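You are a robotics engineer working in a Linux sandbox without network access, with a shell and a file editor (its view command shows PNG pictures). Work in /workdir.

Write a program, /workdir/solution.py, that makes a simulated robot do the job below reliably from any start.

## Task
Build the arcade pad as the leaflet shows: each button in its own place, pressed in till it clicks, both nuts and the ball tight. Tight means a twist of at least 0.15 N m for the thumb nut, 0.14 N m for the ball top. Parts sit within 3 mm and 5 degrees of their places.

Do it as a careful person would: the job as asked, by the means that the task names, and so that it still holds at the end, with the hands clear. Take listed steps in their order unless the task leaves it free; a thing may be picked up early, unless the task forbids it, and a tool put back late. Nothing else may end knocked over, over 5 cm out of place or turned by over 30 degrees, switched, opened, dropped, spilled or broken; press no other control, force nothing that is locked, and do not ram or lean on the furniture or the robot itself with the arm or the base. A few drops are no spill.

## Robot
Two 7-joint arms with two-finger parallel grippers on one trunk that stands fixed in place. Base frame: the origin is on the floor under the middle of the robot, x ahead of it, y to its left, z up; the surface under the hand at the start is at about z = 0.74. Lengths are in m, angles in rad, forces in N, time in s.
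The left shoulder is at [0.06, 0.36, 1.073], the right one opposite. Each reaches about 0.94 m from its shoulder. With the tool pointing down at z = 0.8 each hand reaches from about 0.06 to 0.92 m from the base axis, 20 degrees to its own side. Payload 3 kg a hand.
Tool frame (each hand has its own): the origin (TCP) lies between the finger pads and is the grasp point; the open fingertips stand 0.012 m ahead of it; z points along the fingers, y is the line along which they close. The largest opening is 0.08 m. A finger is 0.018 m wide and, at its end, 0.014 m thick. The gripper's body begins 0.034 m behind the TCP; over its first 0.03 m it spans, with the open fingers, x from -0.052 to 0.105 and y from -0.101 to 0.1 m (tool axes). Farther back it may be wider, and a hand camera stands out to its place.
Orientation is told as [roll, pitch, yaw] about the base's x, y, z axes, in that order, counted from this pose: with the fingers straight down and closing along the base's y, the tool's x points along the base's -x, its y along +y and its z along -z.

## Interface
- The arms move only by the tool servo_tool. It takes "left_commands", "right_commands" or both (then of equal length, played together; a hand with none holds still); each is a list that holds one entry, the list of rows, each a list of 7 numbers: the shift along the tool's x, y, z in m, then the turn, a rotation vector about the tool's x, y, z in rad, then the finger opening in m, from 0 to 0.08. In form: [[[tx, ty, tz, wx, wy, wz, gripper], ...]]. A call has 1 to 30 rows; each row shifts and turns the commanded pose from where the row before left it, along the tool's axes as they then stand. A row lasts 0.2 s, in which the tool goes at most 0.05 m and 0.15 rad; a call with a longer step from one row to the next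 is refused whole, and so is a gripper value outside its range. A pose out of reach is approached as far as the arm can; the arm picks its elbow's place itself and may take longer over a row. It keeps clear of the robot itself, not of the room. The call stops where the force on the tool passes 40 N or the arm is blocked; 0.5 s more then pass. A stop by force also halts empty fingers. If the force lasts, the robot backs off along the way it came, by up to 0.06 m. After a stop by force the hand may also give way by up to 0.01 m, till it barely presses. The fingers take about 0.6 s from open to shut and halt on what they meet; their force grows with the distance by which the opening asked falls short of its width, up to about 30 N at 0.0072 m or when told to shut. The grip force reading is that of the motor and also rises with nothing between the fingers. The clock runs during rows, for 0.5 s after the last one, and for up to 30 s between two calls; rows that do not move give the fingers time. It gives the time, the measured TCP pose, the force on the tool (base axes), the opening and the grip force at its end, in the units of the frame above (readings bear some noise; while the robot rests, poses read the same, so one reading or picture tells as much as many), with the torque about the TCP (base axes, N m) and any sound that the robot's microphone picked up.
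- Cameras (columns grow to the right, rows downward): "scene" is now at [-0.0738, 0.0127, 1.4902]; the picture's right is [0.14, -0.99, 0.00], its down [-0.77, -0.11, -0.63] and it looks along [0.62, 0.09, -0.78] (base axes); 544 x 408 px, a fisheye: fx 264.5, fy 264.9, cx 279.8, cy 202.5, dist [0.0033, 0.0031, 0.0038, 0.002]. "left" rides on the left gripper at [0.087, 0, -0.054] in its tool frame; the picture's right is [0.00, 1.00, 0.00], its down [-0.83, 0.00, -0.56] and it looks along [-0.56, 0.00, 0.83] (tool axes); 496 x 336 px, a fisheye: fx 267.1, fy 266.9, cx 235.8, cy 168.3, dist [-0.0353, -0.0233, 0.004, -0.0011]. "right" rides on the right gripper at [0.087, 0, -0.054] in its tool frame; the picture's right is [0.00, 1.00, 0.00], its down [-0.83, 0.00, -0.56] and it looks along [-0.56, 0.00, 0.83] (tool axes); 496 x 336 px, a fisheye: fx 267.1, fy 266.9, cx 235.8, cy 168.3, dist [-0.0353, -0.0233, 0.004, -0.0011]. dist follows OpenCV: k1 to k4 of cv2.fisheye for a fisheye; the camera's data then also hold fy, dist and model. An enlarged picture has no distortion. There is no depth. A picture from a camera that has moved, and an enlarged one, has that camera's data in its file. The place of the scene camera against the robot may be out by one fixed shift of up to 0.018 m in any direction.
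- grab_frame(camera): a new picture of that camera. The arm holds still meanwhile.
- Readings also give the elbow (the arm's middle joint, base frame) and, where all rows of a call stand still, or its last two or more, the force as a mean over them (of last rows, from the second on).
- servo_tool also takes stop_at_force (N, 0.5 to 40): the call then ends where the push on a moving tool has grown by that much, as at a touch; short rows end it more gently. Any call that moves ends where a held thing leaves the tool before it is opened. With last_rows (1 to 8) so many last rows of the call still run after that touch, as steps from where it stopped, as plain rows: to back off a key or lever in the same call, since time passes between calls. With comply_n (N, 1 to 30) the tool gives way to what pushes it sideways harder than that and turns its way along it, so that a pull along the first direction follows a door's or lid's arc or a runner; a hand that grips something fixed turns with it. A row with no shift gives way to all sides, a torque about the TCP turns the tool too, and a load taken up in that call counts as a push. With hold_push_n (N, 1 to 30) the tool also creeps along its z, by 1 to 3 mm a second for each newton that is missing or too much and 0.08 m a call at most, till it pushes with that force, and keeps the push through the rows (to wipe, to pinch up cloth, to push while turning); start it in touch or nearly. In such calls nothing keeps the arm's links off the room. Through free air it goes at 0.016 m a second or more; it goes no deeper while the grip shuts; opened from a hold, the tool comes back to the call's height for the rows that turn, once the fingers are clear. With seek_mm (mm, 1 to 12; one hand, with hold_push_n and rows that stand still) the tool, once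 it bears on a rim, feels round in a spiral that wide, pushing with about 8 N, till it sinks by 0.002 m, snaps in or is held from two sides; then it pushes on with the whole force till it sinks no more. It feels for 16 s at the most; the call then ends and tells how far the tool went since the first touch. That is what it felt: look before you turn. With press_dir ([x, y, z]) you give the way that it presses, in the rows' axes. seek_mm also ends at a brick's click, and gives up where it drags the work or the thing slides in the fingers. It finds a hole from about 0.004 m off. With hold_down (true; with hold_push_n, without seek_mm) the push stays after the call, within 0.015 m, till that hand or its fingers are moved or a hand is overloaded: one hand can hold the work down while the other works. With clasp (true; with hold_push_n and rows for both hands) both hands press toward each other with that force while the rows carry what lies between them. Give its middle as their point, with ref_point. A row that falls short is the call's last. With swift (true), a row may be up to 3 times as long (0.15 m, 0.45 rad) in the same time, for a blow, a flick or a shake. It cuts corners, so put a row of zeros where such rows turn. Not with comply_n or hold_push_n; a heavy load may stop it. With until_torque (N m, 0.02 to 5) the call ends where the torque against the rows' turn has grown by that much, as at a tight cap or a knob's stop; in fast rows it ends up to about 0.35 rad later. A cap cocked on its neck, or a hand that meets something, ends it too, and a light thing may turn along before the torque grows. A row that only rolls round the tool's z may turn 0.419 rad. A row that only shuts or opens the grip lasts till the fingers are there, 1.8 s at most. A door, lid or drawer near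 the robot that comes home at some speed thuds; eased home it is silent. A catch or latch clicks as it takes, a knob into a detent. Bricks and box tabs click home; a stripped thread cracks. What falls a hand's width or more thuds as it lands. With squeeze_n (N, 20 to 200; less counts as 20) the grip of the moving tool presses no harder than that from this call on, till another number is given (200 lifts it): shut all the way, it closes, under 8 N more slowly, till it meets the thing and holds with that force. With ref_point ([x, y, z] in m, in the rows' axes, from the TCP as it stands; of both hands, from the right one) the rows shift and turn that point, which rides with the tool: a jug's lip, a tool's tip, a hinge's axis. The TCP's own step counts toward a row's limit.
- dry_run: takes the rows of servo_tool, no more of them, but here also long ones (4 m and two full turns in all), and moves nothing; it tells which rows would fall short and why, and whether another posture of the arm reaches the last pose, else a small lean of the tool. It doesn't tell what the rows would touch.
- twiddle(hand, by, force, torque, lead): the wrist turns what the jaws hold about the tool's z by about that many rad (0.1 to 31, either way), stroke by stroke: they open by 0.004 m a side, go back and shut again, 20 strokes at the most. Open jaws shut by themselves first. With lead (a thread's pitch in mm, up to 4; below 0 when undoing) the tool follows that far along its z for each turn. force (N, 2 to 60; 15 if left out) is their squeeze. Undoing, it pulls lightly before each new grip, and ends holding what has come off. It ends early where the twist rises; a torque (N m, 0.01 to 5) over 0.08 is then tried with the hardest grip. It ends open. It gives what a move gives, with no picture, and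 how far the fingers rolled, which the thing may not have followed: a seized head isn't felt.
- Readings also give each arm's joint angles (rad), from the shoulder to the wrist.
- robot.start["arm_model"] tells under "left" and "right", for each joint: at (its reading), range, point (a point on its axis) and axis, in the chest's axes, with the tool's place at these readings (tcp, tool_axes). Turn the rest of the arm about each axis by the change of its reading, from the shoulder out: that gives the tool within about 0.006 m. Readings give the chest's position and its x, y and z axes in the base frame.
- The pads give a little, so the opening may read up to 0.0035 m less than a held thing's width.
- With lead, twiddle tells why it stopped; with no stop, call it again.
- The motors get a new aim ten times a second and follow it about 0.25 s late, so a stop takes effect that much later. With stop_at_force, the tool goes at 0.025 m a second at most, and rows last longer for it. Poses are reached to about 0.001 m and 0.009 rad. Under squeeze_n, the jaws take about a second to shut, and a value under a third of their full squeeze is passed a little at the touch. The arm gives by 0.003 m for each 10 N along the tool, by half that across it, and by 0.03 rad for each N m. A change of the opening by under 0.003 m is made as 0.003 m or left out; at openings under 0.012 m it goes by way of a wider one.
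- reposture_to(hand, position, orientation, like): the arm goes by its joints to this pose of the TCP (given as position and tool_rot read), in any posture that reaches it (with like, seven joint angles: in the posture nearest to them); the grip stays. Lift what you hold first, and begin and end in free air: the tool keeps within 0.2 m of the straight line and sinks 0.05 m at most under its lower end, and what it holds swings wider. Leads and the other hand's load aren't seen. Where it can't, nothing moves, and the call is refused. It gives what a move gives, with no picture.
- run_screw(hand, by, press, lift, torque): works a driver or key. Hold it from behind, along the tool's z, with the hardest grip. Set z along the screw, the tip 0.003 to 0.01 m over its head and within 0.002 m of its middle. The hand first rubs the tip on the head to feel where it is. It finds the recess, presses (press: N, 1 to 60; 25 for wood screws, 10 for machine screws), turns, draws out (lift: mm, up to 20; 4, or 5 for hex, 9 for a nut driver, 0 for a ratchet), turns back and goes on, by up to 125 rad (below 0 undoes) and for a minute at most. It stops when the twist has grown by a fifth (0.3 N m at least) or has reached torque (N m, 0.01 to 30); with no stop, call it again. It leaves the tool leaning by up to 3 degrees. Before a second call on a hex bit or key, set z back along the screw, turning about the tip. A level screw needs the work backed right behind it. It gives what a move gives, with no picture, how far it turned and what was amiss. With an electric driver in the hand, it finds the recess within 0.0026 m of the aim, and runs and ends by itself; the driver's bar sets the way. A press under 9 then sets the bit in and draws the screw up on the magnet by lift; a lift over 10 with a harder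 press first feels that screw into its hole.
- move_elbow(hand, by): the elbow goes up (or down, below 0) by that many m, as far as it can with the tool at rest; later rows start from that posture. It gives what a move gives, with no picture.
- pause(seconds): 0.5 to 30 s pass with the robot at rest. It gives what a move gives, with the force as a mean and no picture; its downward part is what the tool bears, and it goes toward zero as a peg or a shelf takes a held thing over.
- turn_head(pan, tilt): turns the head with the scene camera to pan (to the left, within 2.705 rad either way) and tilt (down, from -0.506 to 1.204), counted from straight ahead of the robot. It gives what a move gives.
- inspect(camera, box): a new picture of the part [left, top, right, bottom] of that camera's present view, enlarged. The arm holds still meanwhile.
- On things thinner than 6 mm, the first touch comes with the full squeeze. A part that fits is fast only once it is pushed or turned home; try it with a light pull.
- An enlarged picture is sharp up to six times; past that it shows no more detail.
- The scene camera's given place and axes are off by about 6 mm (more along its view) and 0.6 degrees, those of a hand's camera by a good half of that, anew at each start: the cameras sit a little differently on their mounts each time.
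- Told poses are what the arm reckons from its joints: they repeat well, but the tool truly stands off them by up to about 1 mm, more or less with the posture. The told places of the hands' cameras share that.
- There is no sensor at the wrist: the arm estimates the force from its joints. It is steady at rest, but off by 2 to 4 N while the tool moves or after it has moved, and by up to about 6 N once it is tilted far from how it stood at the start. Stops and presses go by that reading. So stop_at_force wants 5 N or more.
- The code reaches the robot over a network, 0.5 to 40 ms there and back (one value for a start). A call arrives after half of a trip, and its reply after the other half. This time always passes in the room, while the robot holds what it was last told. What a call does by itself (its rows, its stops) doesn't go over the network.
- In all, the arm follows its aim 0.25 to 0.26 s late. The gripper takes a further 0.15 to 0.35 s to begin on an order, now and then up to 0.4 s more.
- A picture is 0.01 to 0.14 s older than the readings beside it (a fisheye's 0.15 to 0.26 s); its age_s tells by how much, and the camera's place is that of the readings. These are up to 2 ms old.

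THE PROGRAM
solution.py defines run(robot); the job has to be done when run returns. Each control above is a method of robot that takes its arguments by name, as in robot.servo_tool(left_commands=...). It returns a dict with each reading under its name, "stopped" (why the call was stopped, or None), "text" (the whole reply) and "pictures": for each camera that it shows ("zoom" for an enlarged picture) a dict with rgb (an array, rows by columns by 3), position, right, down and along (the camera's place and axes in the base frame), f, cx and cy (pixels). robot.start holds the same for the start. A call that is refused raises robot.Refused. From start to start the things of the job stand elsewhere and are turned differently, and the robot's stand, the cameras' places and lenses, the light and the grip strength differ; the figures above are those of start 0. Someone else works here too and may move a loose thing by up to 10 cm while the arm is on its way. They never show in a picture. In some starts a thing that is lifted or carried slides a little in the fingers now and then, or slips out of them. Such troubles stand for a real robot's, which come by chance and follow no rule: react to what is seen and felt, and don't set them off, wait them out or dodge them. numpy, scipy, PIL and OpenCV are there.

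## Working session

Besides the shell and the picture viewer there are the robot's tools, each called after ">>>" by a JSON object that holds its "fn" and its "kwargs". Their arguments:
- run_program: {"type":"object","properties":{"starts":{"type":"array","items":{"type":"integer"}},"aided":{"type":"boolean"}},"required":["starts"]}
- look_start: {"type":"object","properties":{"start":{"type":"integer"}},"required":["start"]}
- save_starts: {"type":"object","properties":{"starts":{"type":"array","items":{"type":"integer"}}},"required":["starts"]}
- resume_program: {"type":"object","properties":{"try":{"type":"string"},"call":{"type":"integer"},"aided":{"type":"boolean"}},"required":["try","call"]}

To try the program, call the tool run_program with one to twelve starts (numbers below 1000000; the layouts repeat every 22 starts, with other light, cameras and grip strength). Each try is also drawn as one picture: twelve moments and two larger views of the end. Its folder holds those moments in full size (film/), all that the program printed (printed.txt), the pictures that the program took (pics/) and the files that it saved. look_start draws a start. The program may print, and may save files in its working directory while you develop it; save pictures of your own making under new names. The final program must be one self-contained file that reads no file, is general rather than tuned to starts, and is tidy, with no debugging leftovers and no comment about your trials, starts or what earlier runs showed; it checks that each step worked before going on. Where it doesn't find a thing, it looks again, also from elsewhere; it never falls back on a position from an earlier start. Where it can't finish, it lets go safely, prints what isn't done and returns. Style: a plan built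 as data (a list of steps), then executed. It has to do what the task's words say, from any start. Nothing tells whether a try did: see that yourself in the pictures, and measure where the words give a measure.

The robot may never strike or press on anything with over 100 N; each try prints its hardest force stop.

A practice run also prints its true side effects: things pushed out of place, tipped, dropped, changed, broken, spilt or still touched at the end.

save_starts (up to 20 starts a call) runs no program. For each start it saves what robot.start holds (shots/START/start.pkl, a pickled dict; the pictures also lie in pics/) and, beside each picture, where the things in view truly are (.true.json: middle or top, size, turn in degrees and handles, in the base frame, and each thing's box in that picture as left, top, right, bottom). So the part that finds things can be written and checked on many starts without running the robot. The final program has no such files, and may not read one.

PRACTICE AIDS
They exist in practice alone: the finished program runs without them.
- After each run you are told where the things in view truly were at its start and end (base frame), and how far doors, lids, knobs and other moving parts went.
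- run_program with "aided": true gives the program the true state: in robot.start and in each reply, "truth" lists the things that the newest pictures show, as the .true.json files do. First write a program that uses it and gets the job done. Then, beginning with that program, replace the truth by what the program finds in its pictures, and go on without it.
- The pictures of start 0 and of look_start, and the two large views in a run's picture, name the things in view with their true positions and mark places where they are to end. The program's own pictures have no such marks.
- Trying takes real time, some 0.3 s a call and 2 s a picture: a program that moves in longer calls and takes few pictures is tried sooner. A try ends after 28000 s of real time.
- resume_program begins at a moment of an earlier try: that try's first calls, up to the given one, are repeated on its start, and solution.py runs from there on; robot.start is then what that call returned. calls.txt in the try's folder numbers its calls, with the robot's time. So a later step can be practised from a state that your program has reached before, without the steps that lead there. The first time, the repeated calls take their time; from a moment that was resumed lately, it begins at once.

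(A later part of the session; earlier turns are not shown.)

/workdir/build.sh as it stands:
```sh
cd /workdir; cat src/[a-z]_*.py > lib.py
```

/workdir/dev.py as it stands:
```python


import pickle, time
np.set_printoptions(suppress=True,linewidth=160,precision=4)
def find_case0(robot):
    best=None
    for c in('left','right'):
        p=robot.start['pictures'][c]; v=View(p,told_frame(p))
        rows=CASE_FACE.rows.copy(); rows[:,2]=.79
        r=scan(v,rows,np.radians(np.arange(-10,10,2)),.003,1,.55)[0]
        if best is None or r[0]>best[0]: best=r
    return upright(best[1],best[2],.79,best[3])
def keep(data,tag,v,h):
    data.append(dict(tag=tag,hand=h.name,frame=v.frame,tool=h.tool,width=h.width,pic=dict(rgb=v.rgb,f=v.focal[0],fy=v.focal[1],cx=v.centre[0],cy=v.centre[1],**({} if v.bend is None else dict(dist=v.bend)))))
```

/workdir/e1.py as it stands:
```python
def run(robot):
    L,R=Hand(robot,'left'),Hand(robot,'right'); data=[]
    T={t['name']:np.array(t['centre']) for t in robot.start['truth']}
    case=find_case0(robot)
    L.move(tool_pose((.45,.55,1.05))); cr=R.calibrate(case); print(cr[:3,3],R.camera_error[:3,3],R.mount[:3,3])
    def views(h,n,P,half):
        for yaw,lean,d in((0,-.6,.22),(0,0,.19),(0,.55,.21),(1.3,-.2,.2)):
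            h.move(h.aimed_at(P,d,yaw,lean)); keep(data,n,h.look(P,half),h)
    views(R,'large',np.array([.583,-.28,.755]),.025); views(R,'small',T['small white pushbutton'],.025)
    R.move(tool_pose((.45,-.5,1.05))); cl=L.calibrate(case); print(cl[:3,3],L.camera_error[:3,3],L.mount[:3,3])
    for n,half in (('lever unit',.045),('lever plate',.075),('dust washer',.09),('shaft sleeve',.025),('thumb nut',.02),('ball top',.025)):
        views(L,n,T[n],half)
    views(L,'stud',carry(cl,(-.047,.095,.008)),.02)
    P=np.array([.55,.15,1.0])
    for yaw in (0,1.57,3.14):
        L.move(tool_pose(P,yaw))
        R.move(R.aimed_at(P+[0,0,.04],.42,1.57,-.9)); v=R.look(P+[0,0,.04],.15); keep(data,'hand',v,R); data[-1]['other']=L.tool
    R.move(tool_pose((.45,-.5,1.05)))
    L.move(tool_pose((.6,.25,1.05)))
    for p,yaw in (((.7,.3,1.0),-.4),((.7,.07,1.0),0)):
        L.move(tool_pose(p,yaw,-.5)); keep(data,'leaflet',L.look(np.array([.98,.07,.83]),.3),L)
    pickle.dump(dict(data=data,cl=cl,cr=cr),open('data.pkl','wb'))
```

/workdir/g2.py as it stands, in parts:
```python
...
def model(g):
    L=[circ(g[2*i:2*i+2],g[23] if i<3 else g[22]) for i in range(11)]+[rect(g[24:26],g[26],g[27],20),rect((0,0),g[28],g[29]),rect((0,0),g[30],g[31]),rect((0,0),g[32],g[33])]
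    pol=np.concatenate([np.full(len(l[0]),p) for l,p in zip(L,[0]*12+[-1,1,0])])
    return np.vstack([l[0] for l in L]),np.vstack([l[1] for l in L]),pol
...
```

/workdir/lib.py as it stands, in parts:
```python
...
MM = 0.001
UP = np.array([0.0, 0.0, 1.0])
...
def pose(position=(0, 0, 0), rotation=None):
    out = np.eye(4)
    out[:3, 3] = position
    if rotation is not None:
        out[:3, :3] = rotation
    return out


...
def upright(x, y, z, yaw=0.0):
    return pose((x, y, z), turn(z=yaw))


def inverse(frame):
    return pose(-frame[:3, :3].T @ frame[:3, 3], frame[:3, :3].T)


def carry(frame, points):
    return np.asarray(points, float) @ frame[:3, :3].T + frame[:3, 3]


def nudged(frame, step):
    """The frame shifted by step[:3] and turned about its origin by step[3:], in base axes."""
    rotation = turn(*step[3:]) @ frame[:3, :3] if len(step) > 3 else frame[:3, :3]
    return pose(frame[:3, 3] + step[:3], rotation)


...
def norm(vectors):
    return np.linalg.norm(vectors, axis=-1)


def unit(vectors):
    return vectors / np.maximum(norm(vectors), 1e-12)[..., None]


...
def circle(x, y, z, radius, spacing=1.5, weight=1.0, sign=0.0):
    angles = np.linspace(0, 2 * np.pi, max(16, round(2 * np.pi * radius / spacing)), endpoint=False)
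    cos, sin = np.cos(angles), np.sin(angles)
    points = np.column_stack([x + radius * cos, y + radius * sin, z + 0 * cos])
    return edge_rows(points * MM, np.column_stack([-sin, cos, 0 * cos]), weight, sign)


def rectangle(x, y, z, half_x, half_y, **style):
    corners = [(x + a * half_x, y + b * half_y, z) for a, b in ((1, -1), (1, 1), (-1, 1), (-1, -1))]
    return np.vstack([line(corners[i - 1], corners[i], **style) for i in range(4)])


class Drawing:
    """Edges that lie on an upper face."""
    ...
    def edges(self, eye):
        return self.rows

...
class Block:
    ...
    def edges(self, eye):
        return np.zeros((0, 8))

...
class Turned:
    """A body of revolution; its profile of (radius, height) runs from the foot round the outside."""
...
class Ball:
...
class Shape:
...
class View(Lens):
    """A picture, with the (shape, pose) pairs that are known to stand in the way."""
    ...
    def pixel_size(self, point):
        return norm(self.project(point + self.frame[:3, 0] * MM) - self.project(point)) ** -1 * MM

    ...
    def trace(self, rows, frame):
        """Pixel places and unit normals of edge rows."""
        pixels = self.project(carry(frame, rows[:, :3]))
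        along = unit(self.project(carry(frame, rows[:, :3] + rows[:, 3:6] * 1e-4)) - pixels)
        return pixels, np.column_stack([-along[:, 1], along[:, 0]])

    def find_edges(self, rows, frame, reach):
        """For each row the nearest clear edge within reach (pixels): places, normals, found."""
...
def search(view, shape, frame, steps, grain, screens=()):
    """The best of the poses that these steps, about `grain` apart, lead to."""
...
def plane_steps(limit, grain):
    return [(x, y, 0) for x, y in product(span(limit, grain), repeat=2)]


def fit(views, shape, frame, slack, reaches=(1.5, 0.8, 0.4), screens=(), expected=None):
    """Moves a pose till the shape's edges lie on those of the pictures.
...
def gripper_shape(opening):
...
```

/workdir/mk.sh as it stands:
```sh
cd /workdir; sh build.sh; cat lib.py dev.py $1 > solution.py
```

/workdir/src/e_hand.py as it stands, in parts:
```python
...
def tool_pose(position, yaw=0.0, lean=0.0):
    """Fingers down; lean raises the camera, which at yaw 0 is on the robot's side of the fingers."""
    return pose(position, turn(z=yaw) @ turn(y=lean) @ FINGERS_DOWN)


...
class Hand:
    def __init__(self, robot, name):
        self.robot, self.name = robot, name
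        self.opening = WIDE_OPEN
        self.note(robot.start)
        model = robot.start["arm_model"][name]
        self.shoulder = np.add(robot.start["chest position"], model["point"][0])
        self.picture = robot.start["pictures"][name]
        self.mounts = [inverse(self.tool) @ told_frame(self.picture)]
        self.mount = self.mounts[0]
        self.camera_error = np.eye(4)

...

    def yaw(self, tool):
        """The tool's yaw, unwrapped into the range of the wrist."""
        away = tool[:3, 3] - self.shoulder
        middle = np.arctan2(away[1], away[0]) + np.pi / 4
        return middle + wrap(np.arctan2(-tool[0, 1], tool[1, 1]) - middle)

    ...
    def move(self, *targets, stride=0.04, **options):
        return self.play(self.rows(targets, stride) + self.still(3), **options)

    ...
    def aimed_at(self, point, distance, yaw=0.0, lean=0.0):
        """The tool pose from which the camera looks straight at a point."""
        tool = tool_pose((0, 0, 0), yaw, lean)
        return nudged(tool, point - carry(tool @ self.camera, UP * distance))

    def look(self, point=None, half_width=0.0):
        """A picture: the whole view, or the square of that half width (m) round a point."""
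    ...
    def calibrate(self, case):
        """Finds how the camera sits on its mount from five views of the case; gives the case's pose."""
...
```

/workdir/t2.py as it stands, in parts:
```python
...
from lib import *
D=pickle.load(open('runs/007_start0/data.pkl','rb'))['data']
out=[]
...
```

View /workdir/m.png

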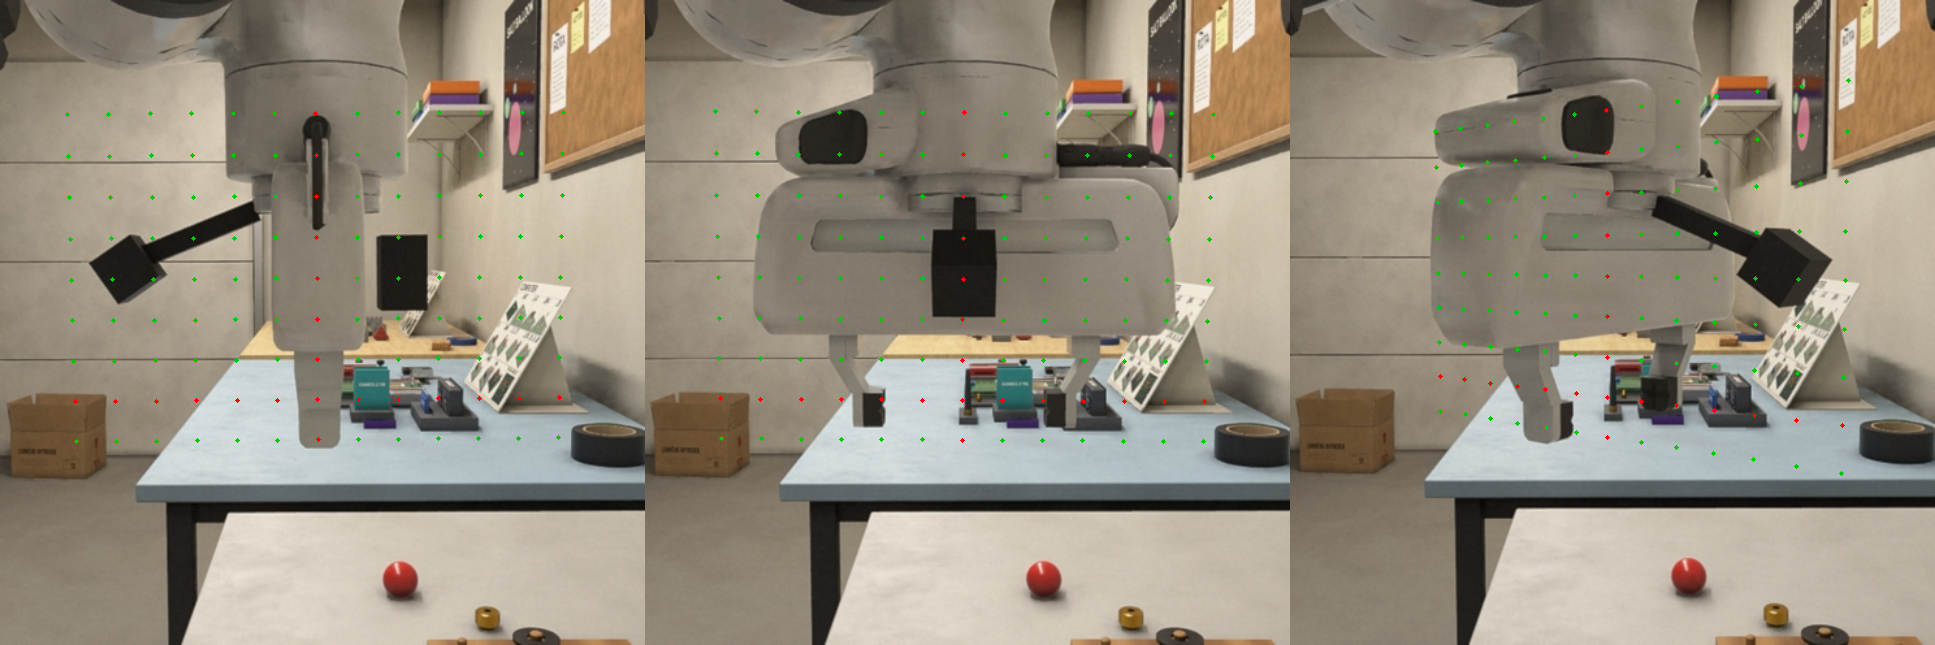

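```bash
cd /workdir; cat > t3.py <<'EOF'
import pickle,sys
from lib import *
from scipy.spatial import cKDTree
np.set_printoptions(suppress=True,linewidth=160,precision=2)
A=pickle.load(open('runs/007_start0/data.pkl','rb')); D=A['data']
def button(p):
    b,f,c,h1,h2,h3,h4=p
    return Shape(Turned([(0,0),(b-.8,0),(b,.8),(b,h1),(f,h1),(f,h2-1.6),(f-.5,h2-.5),(f-1.6,h2),(c,h2),(c,h3),(c*.93,h3+(h4-h3)*.37),(c*.7,h3+(h4-h3)*.71),(c*.4,h3+(h4-h3)*.92),(0,h4)],creases=(8,9)))
def sleeve(p):
    r,ri,h,c=p; return Shape(Turned([(ri,0),(r-c,0),(r,c),(r,h-c),(r-c,h),(ri,h),(ri,0)],creases=(5,)))
def nut(p):
    r,ri,h,c,r2,h2=p; return Shape(Turned([(ri,0),(r2,0),(r2,h2),(r,h2),(r,h-c),(r-c,h),(ri,h),(ri,0)],creases=(5,6)))
def washer(p):
    r,ri,h=p; return Shape(Turned([(ri,0),(r,0),(r,h),(ri,h),(ri,0)],creases=(3,)))
def ball(p): return Shape(Ball(*p))
def lever(p):
    a,h,rr,r,h2,r2,h3=p
    return Shape(Drawing(rectangle(0,0,h,a,a),circle(0,0,h,rr,1)),Turned([(0,h),(r,h),(r,h2-.7),(r-.7,h2),(r2,h2),(r2,h3-1),(r2-1,h3),(0,h3)]))
def plate(p):
    a,b,h,r,r2,s=p; return Shape(Drawing(rectangle(0,0,h,a,b),circle(0,0,h,r,1),circle(s,0,h,r2,1),circle(-s,0,h,r2,1)))
def stud(p):
    r,h=p; return Shape(Turned([(0,0),(r,0),(r,h-1),(r-1,h),(0,h)]))
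zt=A['cl'][2,3]-.05; zr=A['cr'][2,3]-.05; st=carry(A['cl'],(-.047,.095,0))
J={'large':(button,[14.5,16.5,12.2,20,24,27.5,30.5],upright(.583,-.28,zr)),'small':(button,[11.5,13.5,9.5,20,24,27.5,30.5],upright(.605,-.148,zr)),
'shaft sleeve':(sleeve,[7,5,38,1],upright(.868,.389,zt)),'thumb nut':(nut,[10.4,3.3,16,1,6.5,5],upright(.598,.359,zt)),'dust washer':(washer,[19,8,3],upright(.725,.401,zt+.02)),
'ball top':(ball,[17.5,15.5],upright(.628,.546,zt)),'lever unit':(lever,[26,20,9,4.5,59,3,69],upright(.514,.237,zt,np.radians(23))),'lever plate':(plate,[62,28,5,8,3.8,47],upright(.755,.295,zt+.014,np.radians(-13))),'stud':(stud,[3,17],upright(*st))}
ims=[]
for tag,(mk,p,F) in J.items():
    V=[View(d['pic'],d['frame'],[(gripper_shape(d['width']),d['tool'])]) for d in D if d['tag']==tag]; p=np.array(p,float); F0=F
    F=search(V[2],mk(p),F,plane_steps(.003,.0005),.0005); F=fit(V,mk(p),F,(.003,.003,1e-5,0,0,.05 if 'lever' in tag else 0),(2,1.5,1)).frame; p0=p.copy()
    for reach in(1.3,1,.7,.5):
        M=[]
        for v in V:
            rows=v.edges(mk(p),F); pl,n,ok=v.find_edges(rows,F,max(2,reach*MM/v.pixel_size(F[:3,3]))); M.append((pl[ok],carry(F,rows[ok,:3]),n[ok]))
        def res(x):
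            sh=mk(x[:-3]); G=nudged(F,np.r_[x[-3:-1]*MM,0,0,0,x[-1]*.01*('lever' in tag)]); o=[]
            for v,(pl,P,n0) in zip(V,M):
                rows=sh.edges(carry(inverse(G),v.eye)); u,n=v.trace(rows,G); i=cKDTree(carry(G,rows[:,:3])).query(P)[1]
                o.append(((pl-u[i])*n[i]).sum(1)*np.sign((n[i]*n0).sum(1))*v.pixel_size(F[:3,3])/MM)
            return np.concatenate(o+[(x[:-3]-p0)*.1,x[-1:]*.01])
        x=np.r_[p,0,0,0]
        for it in range(4):
            r=res(x); Jm=np.stack([np.clip((res(x+e*.02)-r)/.02,-3,3) for e in np.eye(len(x))],1); w=1/(1+(r/.2)**2)
            x=x-np.linalg.solve(Jm.T@(Jm*w[:,None])+1e-3*np.eye(len(x)),Jm.T@(w*r))
        p=x[:-3]; F=nudged(F,np.r_[x[-3:-1]*MM,0,0,0,x[-1]*.01*('lever' in tag)])
    print(tag,p,(F[:3,3]-F0[:3,3])*1000,np.median(abs(r)).round(3),[round(fit([v],mk(p),F,[1e-4]*6,(.4,)).support,2) for v in V])
    v=V[0]; im=v.rgb.copy()
    for u in v.trace(v.edges(mk(p),F),F)[0]: cv2.circle(im,(int(u[0]*16),int(u[1]*16)),16,(0,255,0),-1,cv2.LINE_AA,4)
    ims.append(im[::-1,::-1])
cv2.imwrite('m.png',np.vstack([np.hstack(ims[i:i+3]) for i in(0,3,6)])[...,::-1])
EOF
python3 t3.py
```

```text
large [14.71 16.64 12.06 18.96 22.99 26.97 30.33] [ 0.48  0.35 -0.02] 0.127 [np.float64(0.95), np.float64(0.99), np.float64(1.0), np.float64(0.94)]
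small [11.89 13.7   9.12 20.03 22.69 26.61 29.58] [ 0.66  0.99 -0.01] 0.156 [np.float64(0.82), np.float64(0.91), np.float64(1.0), np.float64(0.69)]
shaft sleeve [ 6.68  4.77 38.77  1.47] [-0.14 -2.54 -0.  ] 0.098 [np.float64(0.23), np.float64(0.57), np.float64(0.92), np.float64(0.92)]
thumb nut [10.46  3.26 14.55  0.98  6.59  4.91] [-0.41  0.3  -0.  ] 0.08 [np.float64(0.82), np.float64(0.85), np.float64(1.0), np.float64(0.7)]
dust washer [19.03  7.38  1.44] [ 0.25  0.04 -0.01] 0.126 [np.float64(0.65), np.float64(0.77), np.float64(0.99), np.float64(0.7)]
ball top [17.4  14.22] [ 0.55 -0.7  -0.01] 0.108 [np.float64(1.0), np.float64(0.97), np.float64(0.42), np.float64(1.0)]
lever unit [26.   18.72  8.62  4.43 58.39  2.78 67.62] [-1.03  0.39 -0.01] 0.131 [np.float64(0.88), np.float64(0.94), np.float64(0.75), np.float64(0.99)]
lever plate [61.6  27.59  3.64  7.8   3.71 46.88] [-0.23 -0.08 -0.01] 0.136 [np.float64(0.83), np.float64(0.88), np.float64(0.95), np.float64(0.96)]
stud [ 2.94 17.32] [-0.07  0.01  0.  ] 0.166 [np.float64(0.54), np.float64(0.76), np.float64(0.94), np.float64(0.68)]
```

View /workdir/m.png

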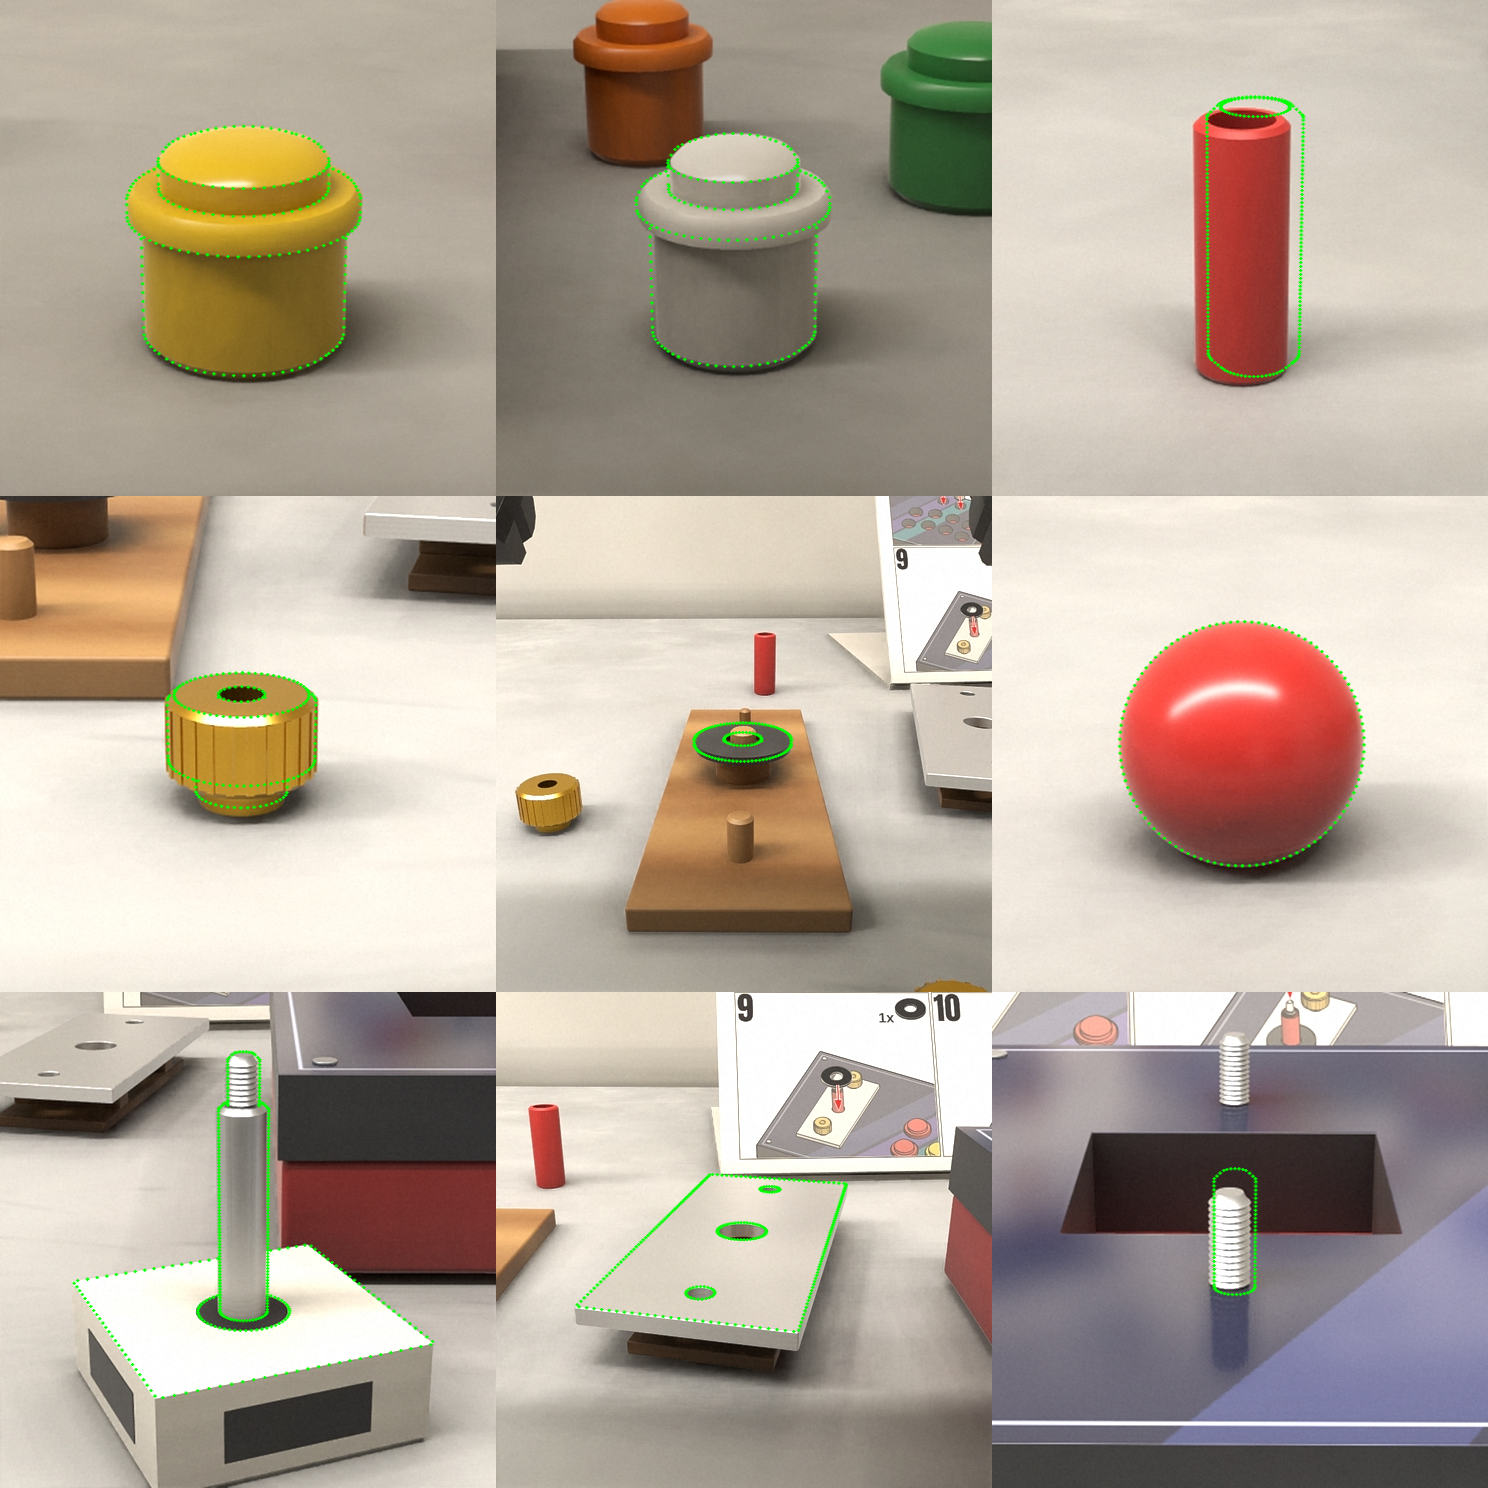

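```bash
cd /workdir; sed -i "s/zt=A\['cl'\]\[2,3\]-.05; zr=A\['cr'\]\[2,3\]-.05/zt=A['cl'][2,3]-.052; zr=A['cr'][2,3]-.0515/; s/(stud,\[3,17\]/(stud,[3,14]/; s/plane_steps(.003,.0005),.0005); F=fit(V,mk(p),F,(.003,.003,1e-5,0,0,.05 if 'lever' in tag else 0),(2,1.5,1))/plane_steps(.002,.0005),.0005); F=fit(V,mk(p),F,(.003,.003,1e-5,0,0,.05 if 'lever' in tag else 0),(2.5,2,1.5,1))/; s/search(V\[2\]/search(V[1]/" t3.py; python3 t3.py; python3 - <<'EOF'
import pickle
from lib import *
D=pickle.load(open('runs/007_start0/data.pkl','rb'))['data']
for d in D:
    if d['tag'] in('shaft sleeve','leaflet'): print(d['tool'][:3,3])
ims=[d['pic']['rgb'][::-1,::-1] for d in D if d['tag']=='leaflet']
m=cv2.imread('m.png')[...,::-1]
cv2.imwrite('m.png',np.hstack(ims+[m[:496,992:],m[992:,992:]])[...,::-1])
EOF
```

```text
large [14.44 16.65 12.07 20.41 24.43 28.41 31.74] [0.55 0.35 0.02] 0.122 [np.float64(1.0), np.float64(0.96), np.float64(1.0), np.float64(0.73)]
small [11.44 13.72  9.12 20.07 24.13 28.03 31.05] [0.74 1.   0.01] 0.15 [np.float64(0.85), np.float64(0.92), np.float64(1.0), np.float64(0.71)]
shaft sleeve [ 6.75  4.85 38.5   0.77] [ 1.39 -0.81  0.  ] 0.099 [np.float64(0.98), np.float64(0.99), np.float64(0.52), np.float64(0.48)]
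thumb nut [10.46  3.26 16.53  0.98  5.78  5.35] [-0.41  0.3   0.02] 0.081 [np.float64(0.91), np.float64(0.91), np.float64(1.0), np.float64(0.8)]
dust washer [18.93  7.38  3.44] [0.33 0.06 0.02] 0.139 [np.float64(0.91), np.float64(0.98), np.float64(0.99), np.float64(0.96)]
ball top [17.4  16.19] [ 0.57 -0.71  0.01] 0.109 [np.float64(1.0), np.float64(0.98), np.float64(0.44), np.float64(0.98)]
lever unit [26.   20.7   8.62  4.43 59.25  2.76 69.61] [-1.02  0.39  0.01] 0.14 [np.float64(0.83), np.float64(0.92), np.float64(0.74), np.float64(0.97)]
lever plate [61.9  27.6   5.47  7.8   3.69 46.94] [-0.23 -0.02  0.02] 0.15 [np.float64(0.92), np.float64(0.81), np.float64(0.88), np.float64(0.96)]
stud [ 2.95 14.63] [-0.11  0.08  0.01] 0.171 [np.float64(0.63), np.float64(0.95), np.float64(0.86), np.float64(0.92)]
[0.759728   0.3866765  0.84534106]
[0.84630483 0.38721357 0.86604435]
[0.85155233 0.38669393 0.86738017]
[0.85790575 0.33997871 0.8660589 ]
[0.69912916 0.30010656 0.99946874]
[0.6986597  0.0693624  1.00021125]
```

View /workdir/m.png

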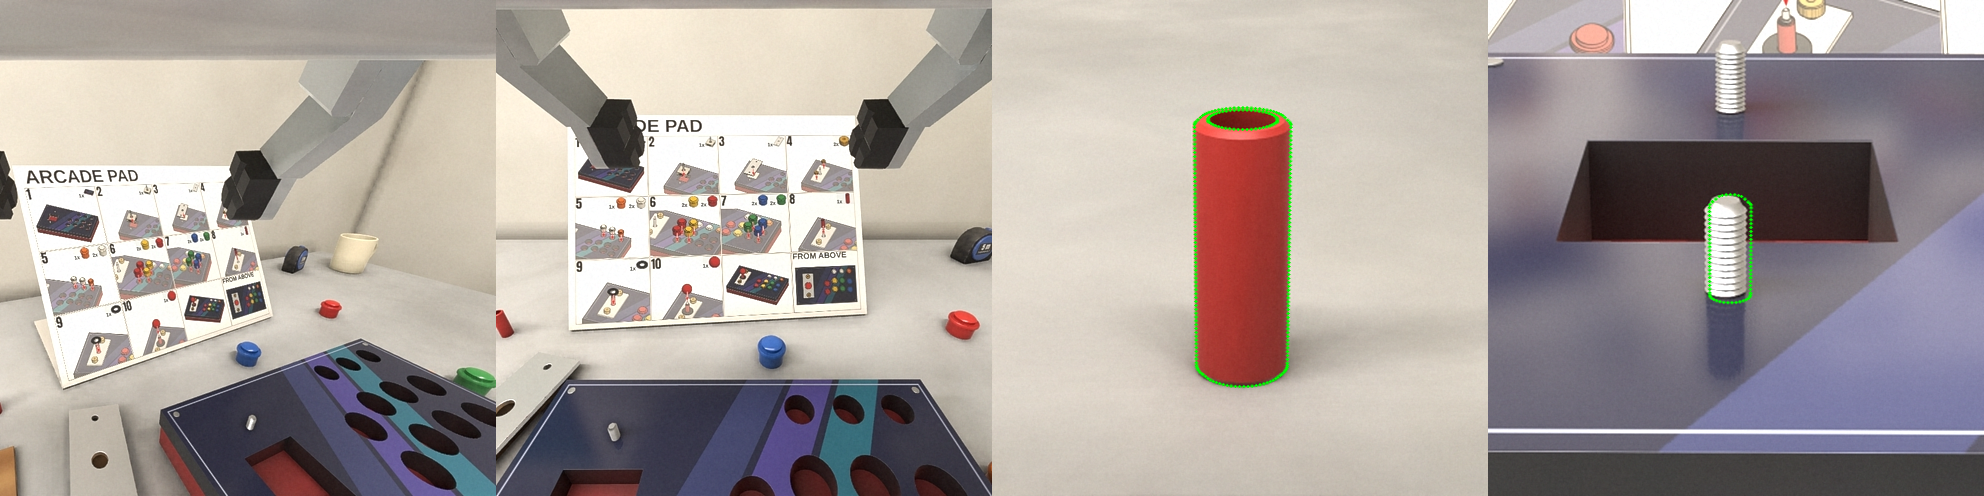

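```bash
cd /workdir; python3 - <<'EOF'
s=open('src/e_hand.py').read()
s=s.replace('''        self.shoulder = np.add(robot.start["chest position"], model["point"][0])
''','''        joints = np.array(model["point"])
        self.shoulder = joints[0] + robot.start["chest position"]
        self.arm_length = norm(joints[3] - joints[1]) + norm(joints[4] - joints[3])
        ahead = np.array(model["tool_axes"][2])
        self.wrist_back = (model["tcp"] - joints[4]) @ ahead
        self.wrist_aside = norm(np.cross(model["tcp"] - joints[4], ahead))
''')
s=s.replace('''    def yaw(self, tool):
        """The tool's yaw, unwrapped into the range of the wrist."""
        away = tool[:3, 3] - self.shoulder
        middle = np.arctan2(away[1], away[0]) + np.pi / 4
''','''    def bearing(self, point):
        return np.arctan2(*(point - self.shoulder)[1::-1])

    def wrist(self, tool):
        """The middle of the wrist when the arm stretches out to this tool pose."""
        ahead = tool[:3, 2]
        flange = tool[:3, 3] - ahead * self.wrist_back
        inward = self.shoulder - flange
        return flange + unit(inward - ahead * (inward @ ahead)) * self.wrist_aside

    def spare_reach(self, tool):
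        return self.arm_length - norm(self.wrist(tool) - self.shoulder)

    def yaw(self, tool):
        """The tool's yaw, unwrapped into the range of the wrist."""
        middle = self.bearing(tool[:3, 3]) + np.pi / 4
''')
s=s.replace('''        """The tool pose from which the camera looks straight at a point."""
        tool = tool_pose((0, 0, 0), yaw, lean)
        return nudged(tool, point - carry(tool @ self.camera, UP * distance))
''','''        """A tool pose in reach from which the camera looks at a point, as nearly as asked."""
        bearing = self.bearing(point)
        for part in np.linspace(0, 1, 21):
            tool = tool_pose((0, 0, 0), yaw + (bearing - yaw) * part, lean - (lean + 0.45) * part)
            tool = nudged(tool, point - carry(tool @ self.camera, UP * distance))
            if self.spare_reach(tool) > 15 * MM:
                break
        return tool
''')
open('src/e_hand.py','w').write(s)
EOF
cat > e2.py <<'EOF'
def run(robot):
    L,R=Hand(robot,'left'),Hand(robot,'right'); data=[]
    case=find_case0(robot); print(L.arm_length,L.wrist_back,L.wrist_aside)
    park={L:tool_pose((.45,.55,1.05)),R:tool_pose((.45,-.5,1.05))}
    L.move(park[L]); C={}
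    for h in (R,L):
        C[h.name]=c=h.calibrate(case); print(c[:3,3],h.camera_error[:3,3],h.mount[:3,3])
        side=1 if h is L else -1
        for x,y,lean in ((.16,0.04,.3),(-.07,.04,.4),(-.07,.36,.4),(.15,.34,.4)):
            P=carry(c,(x,y*side,-.05)); h.move(h.aimed_at(P,.32,0,lean)); keep(data,'survey',h.look(P,.3),h)
        if h is L:
            P=carry(c,(.33,0,.05)); h.move(h.aimed_at(P,.42,0,-.45)); keep(data,'leaflet',h.look(P,.3),h)
        h.move(park[h])
    pickle.dump(dict(data=data,C=C),open('data.pkl','wb'))
EOF
sh mk.sh e2.py
```

```text
(no output)
```

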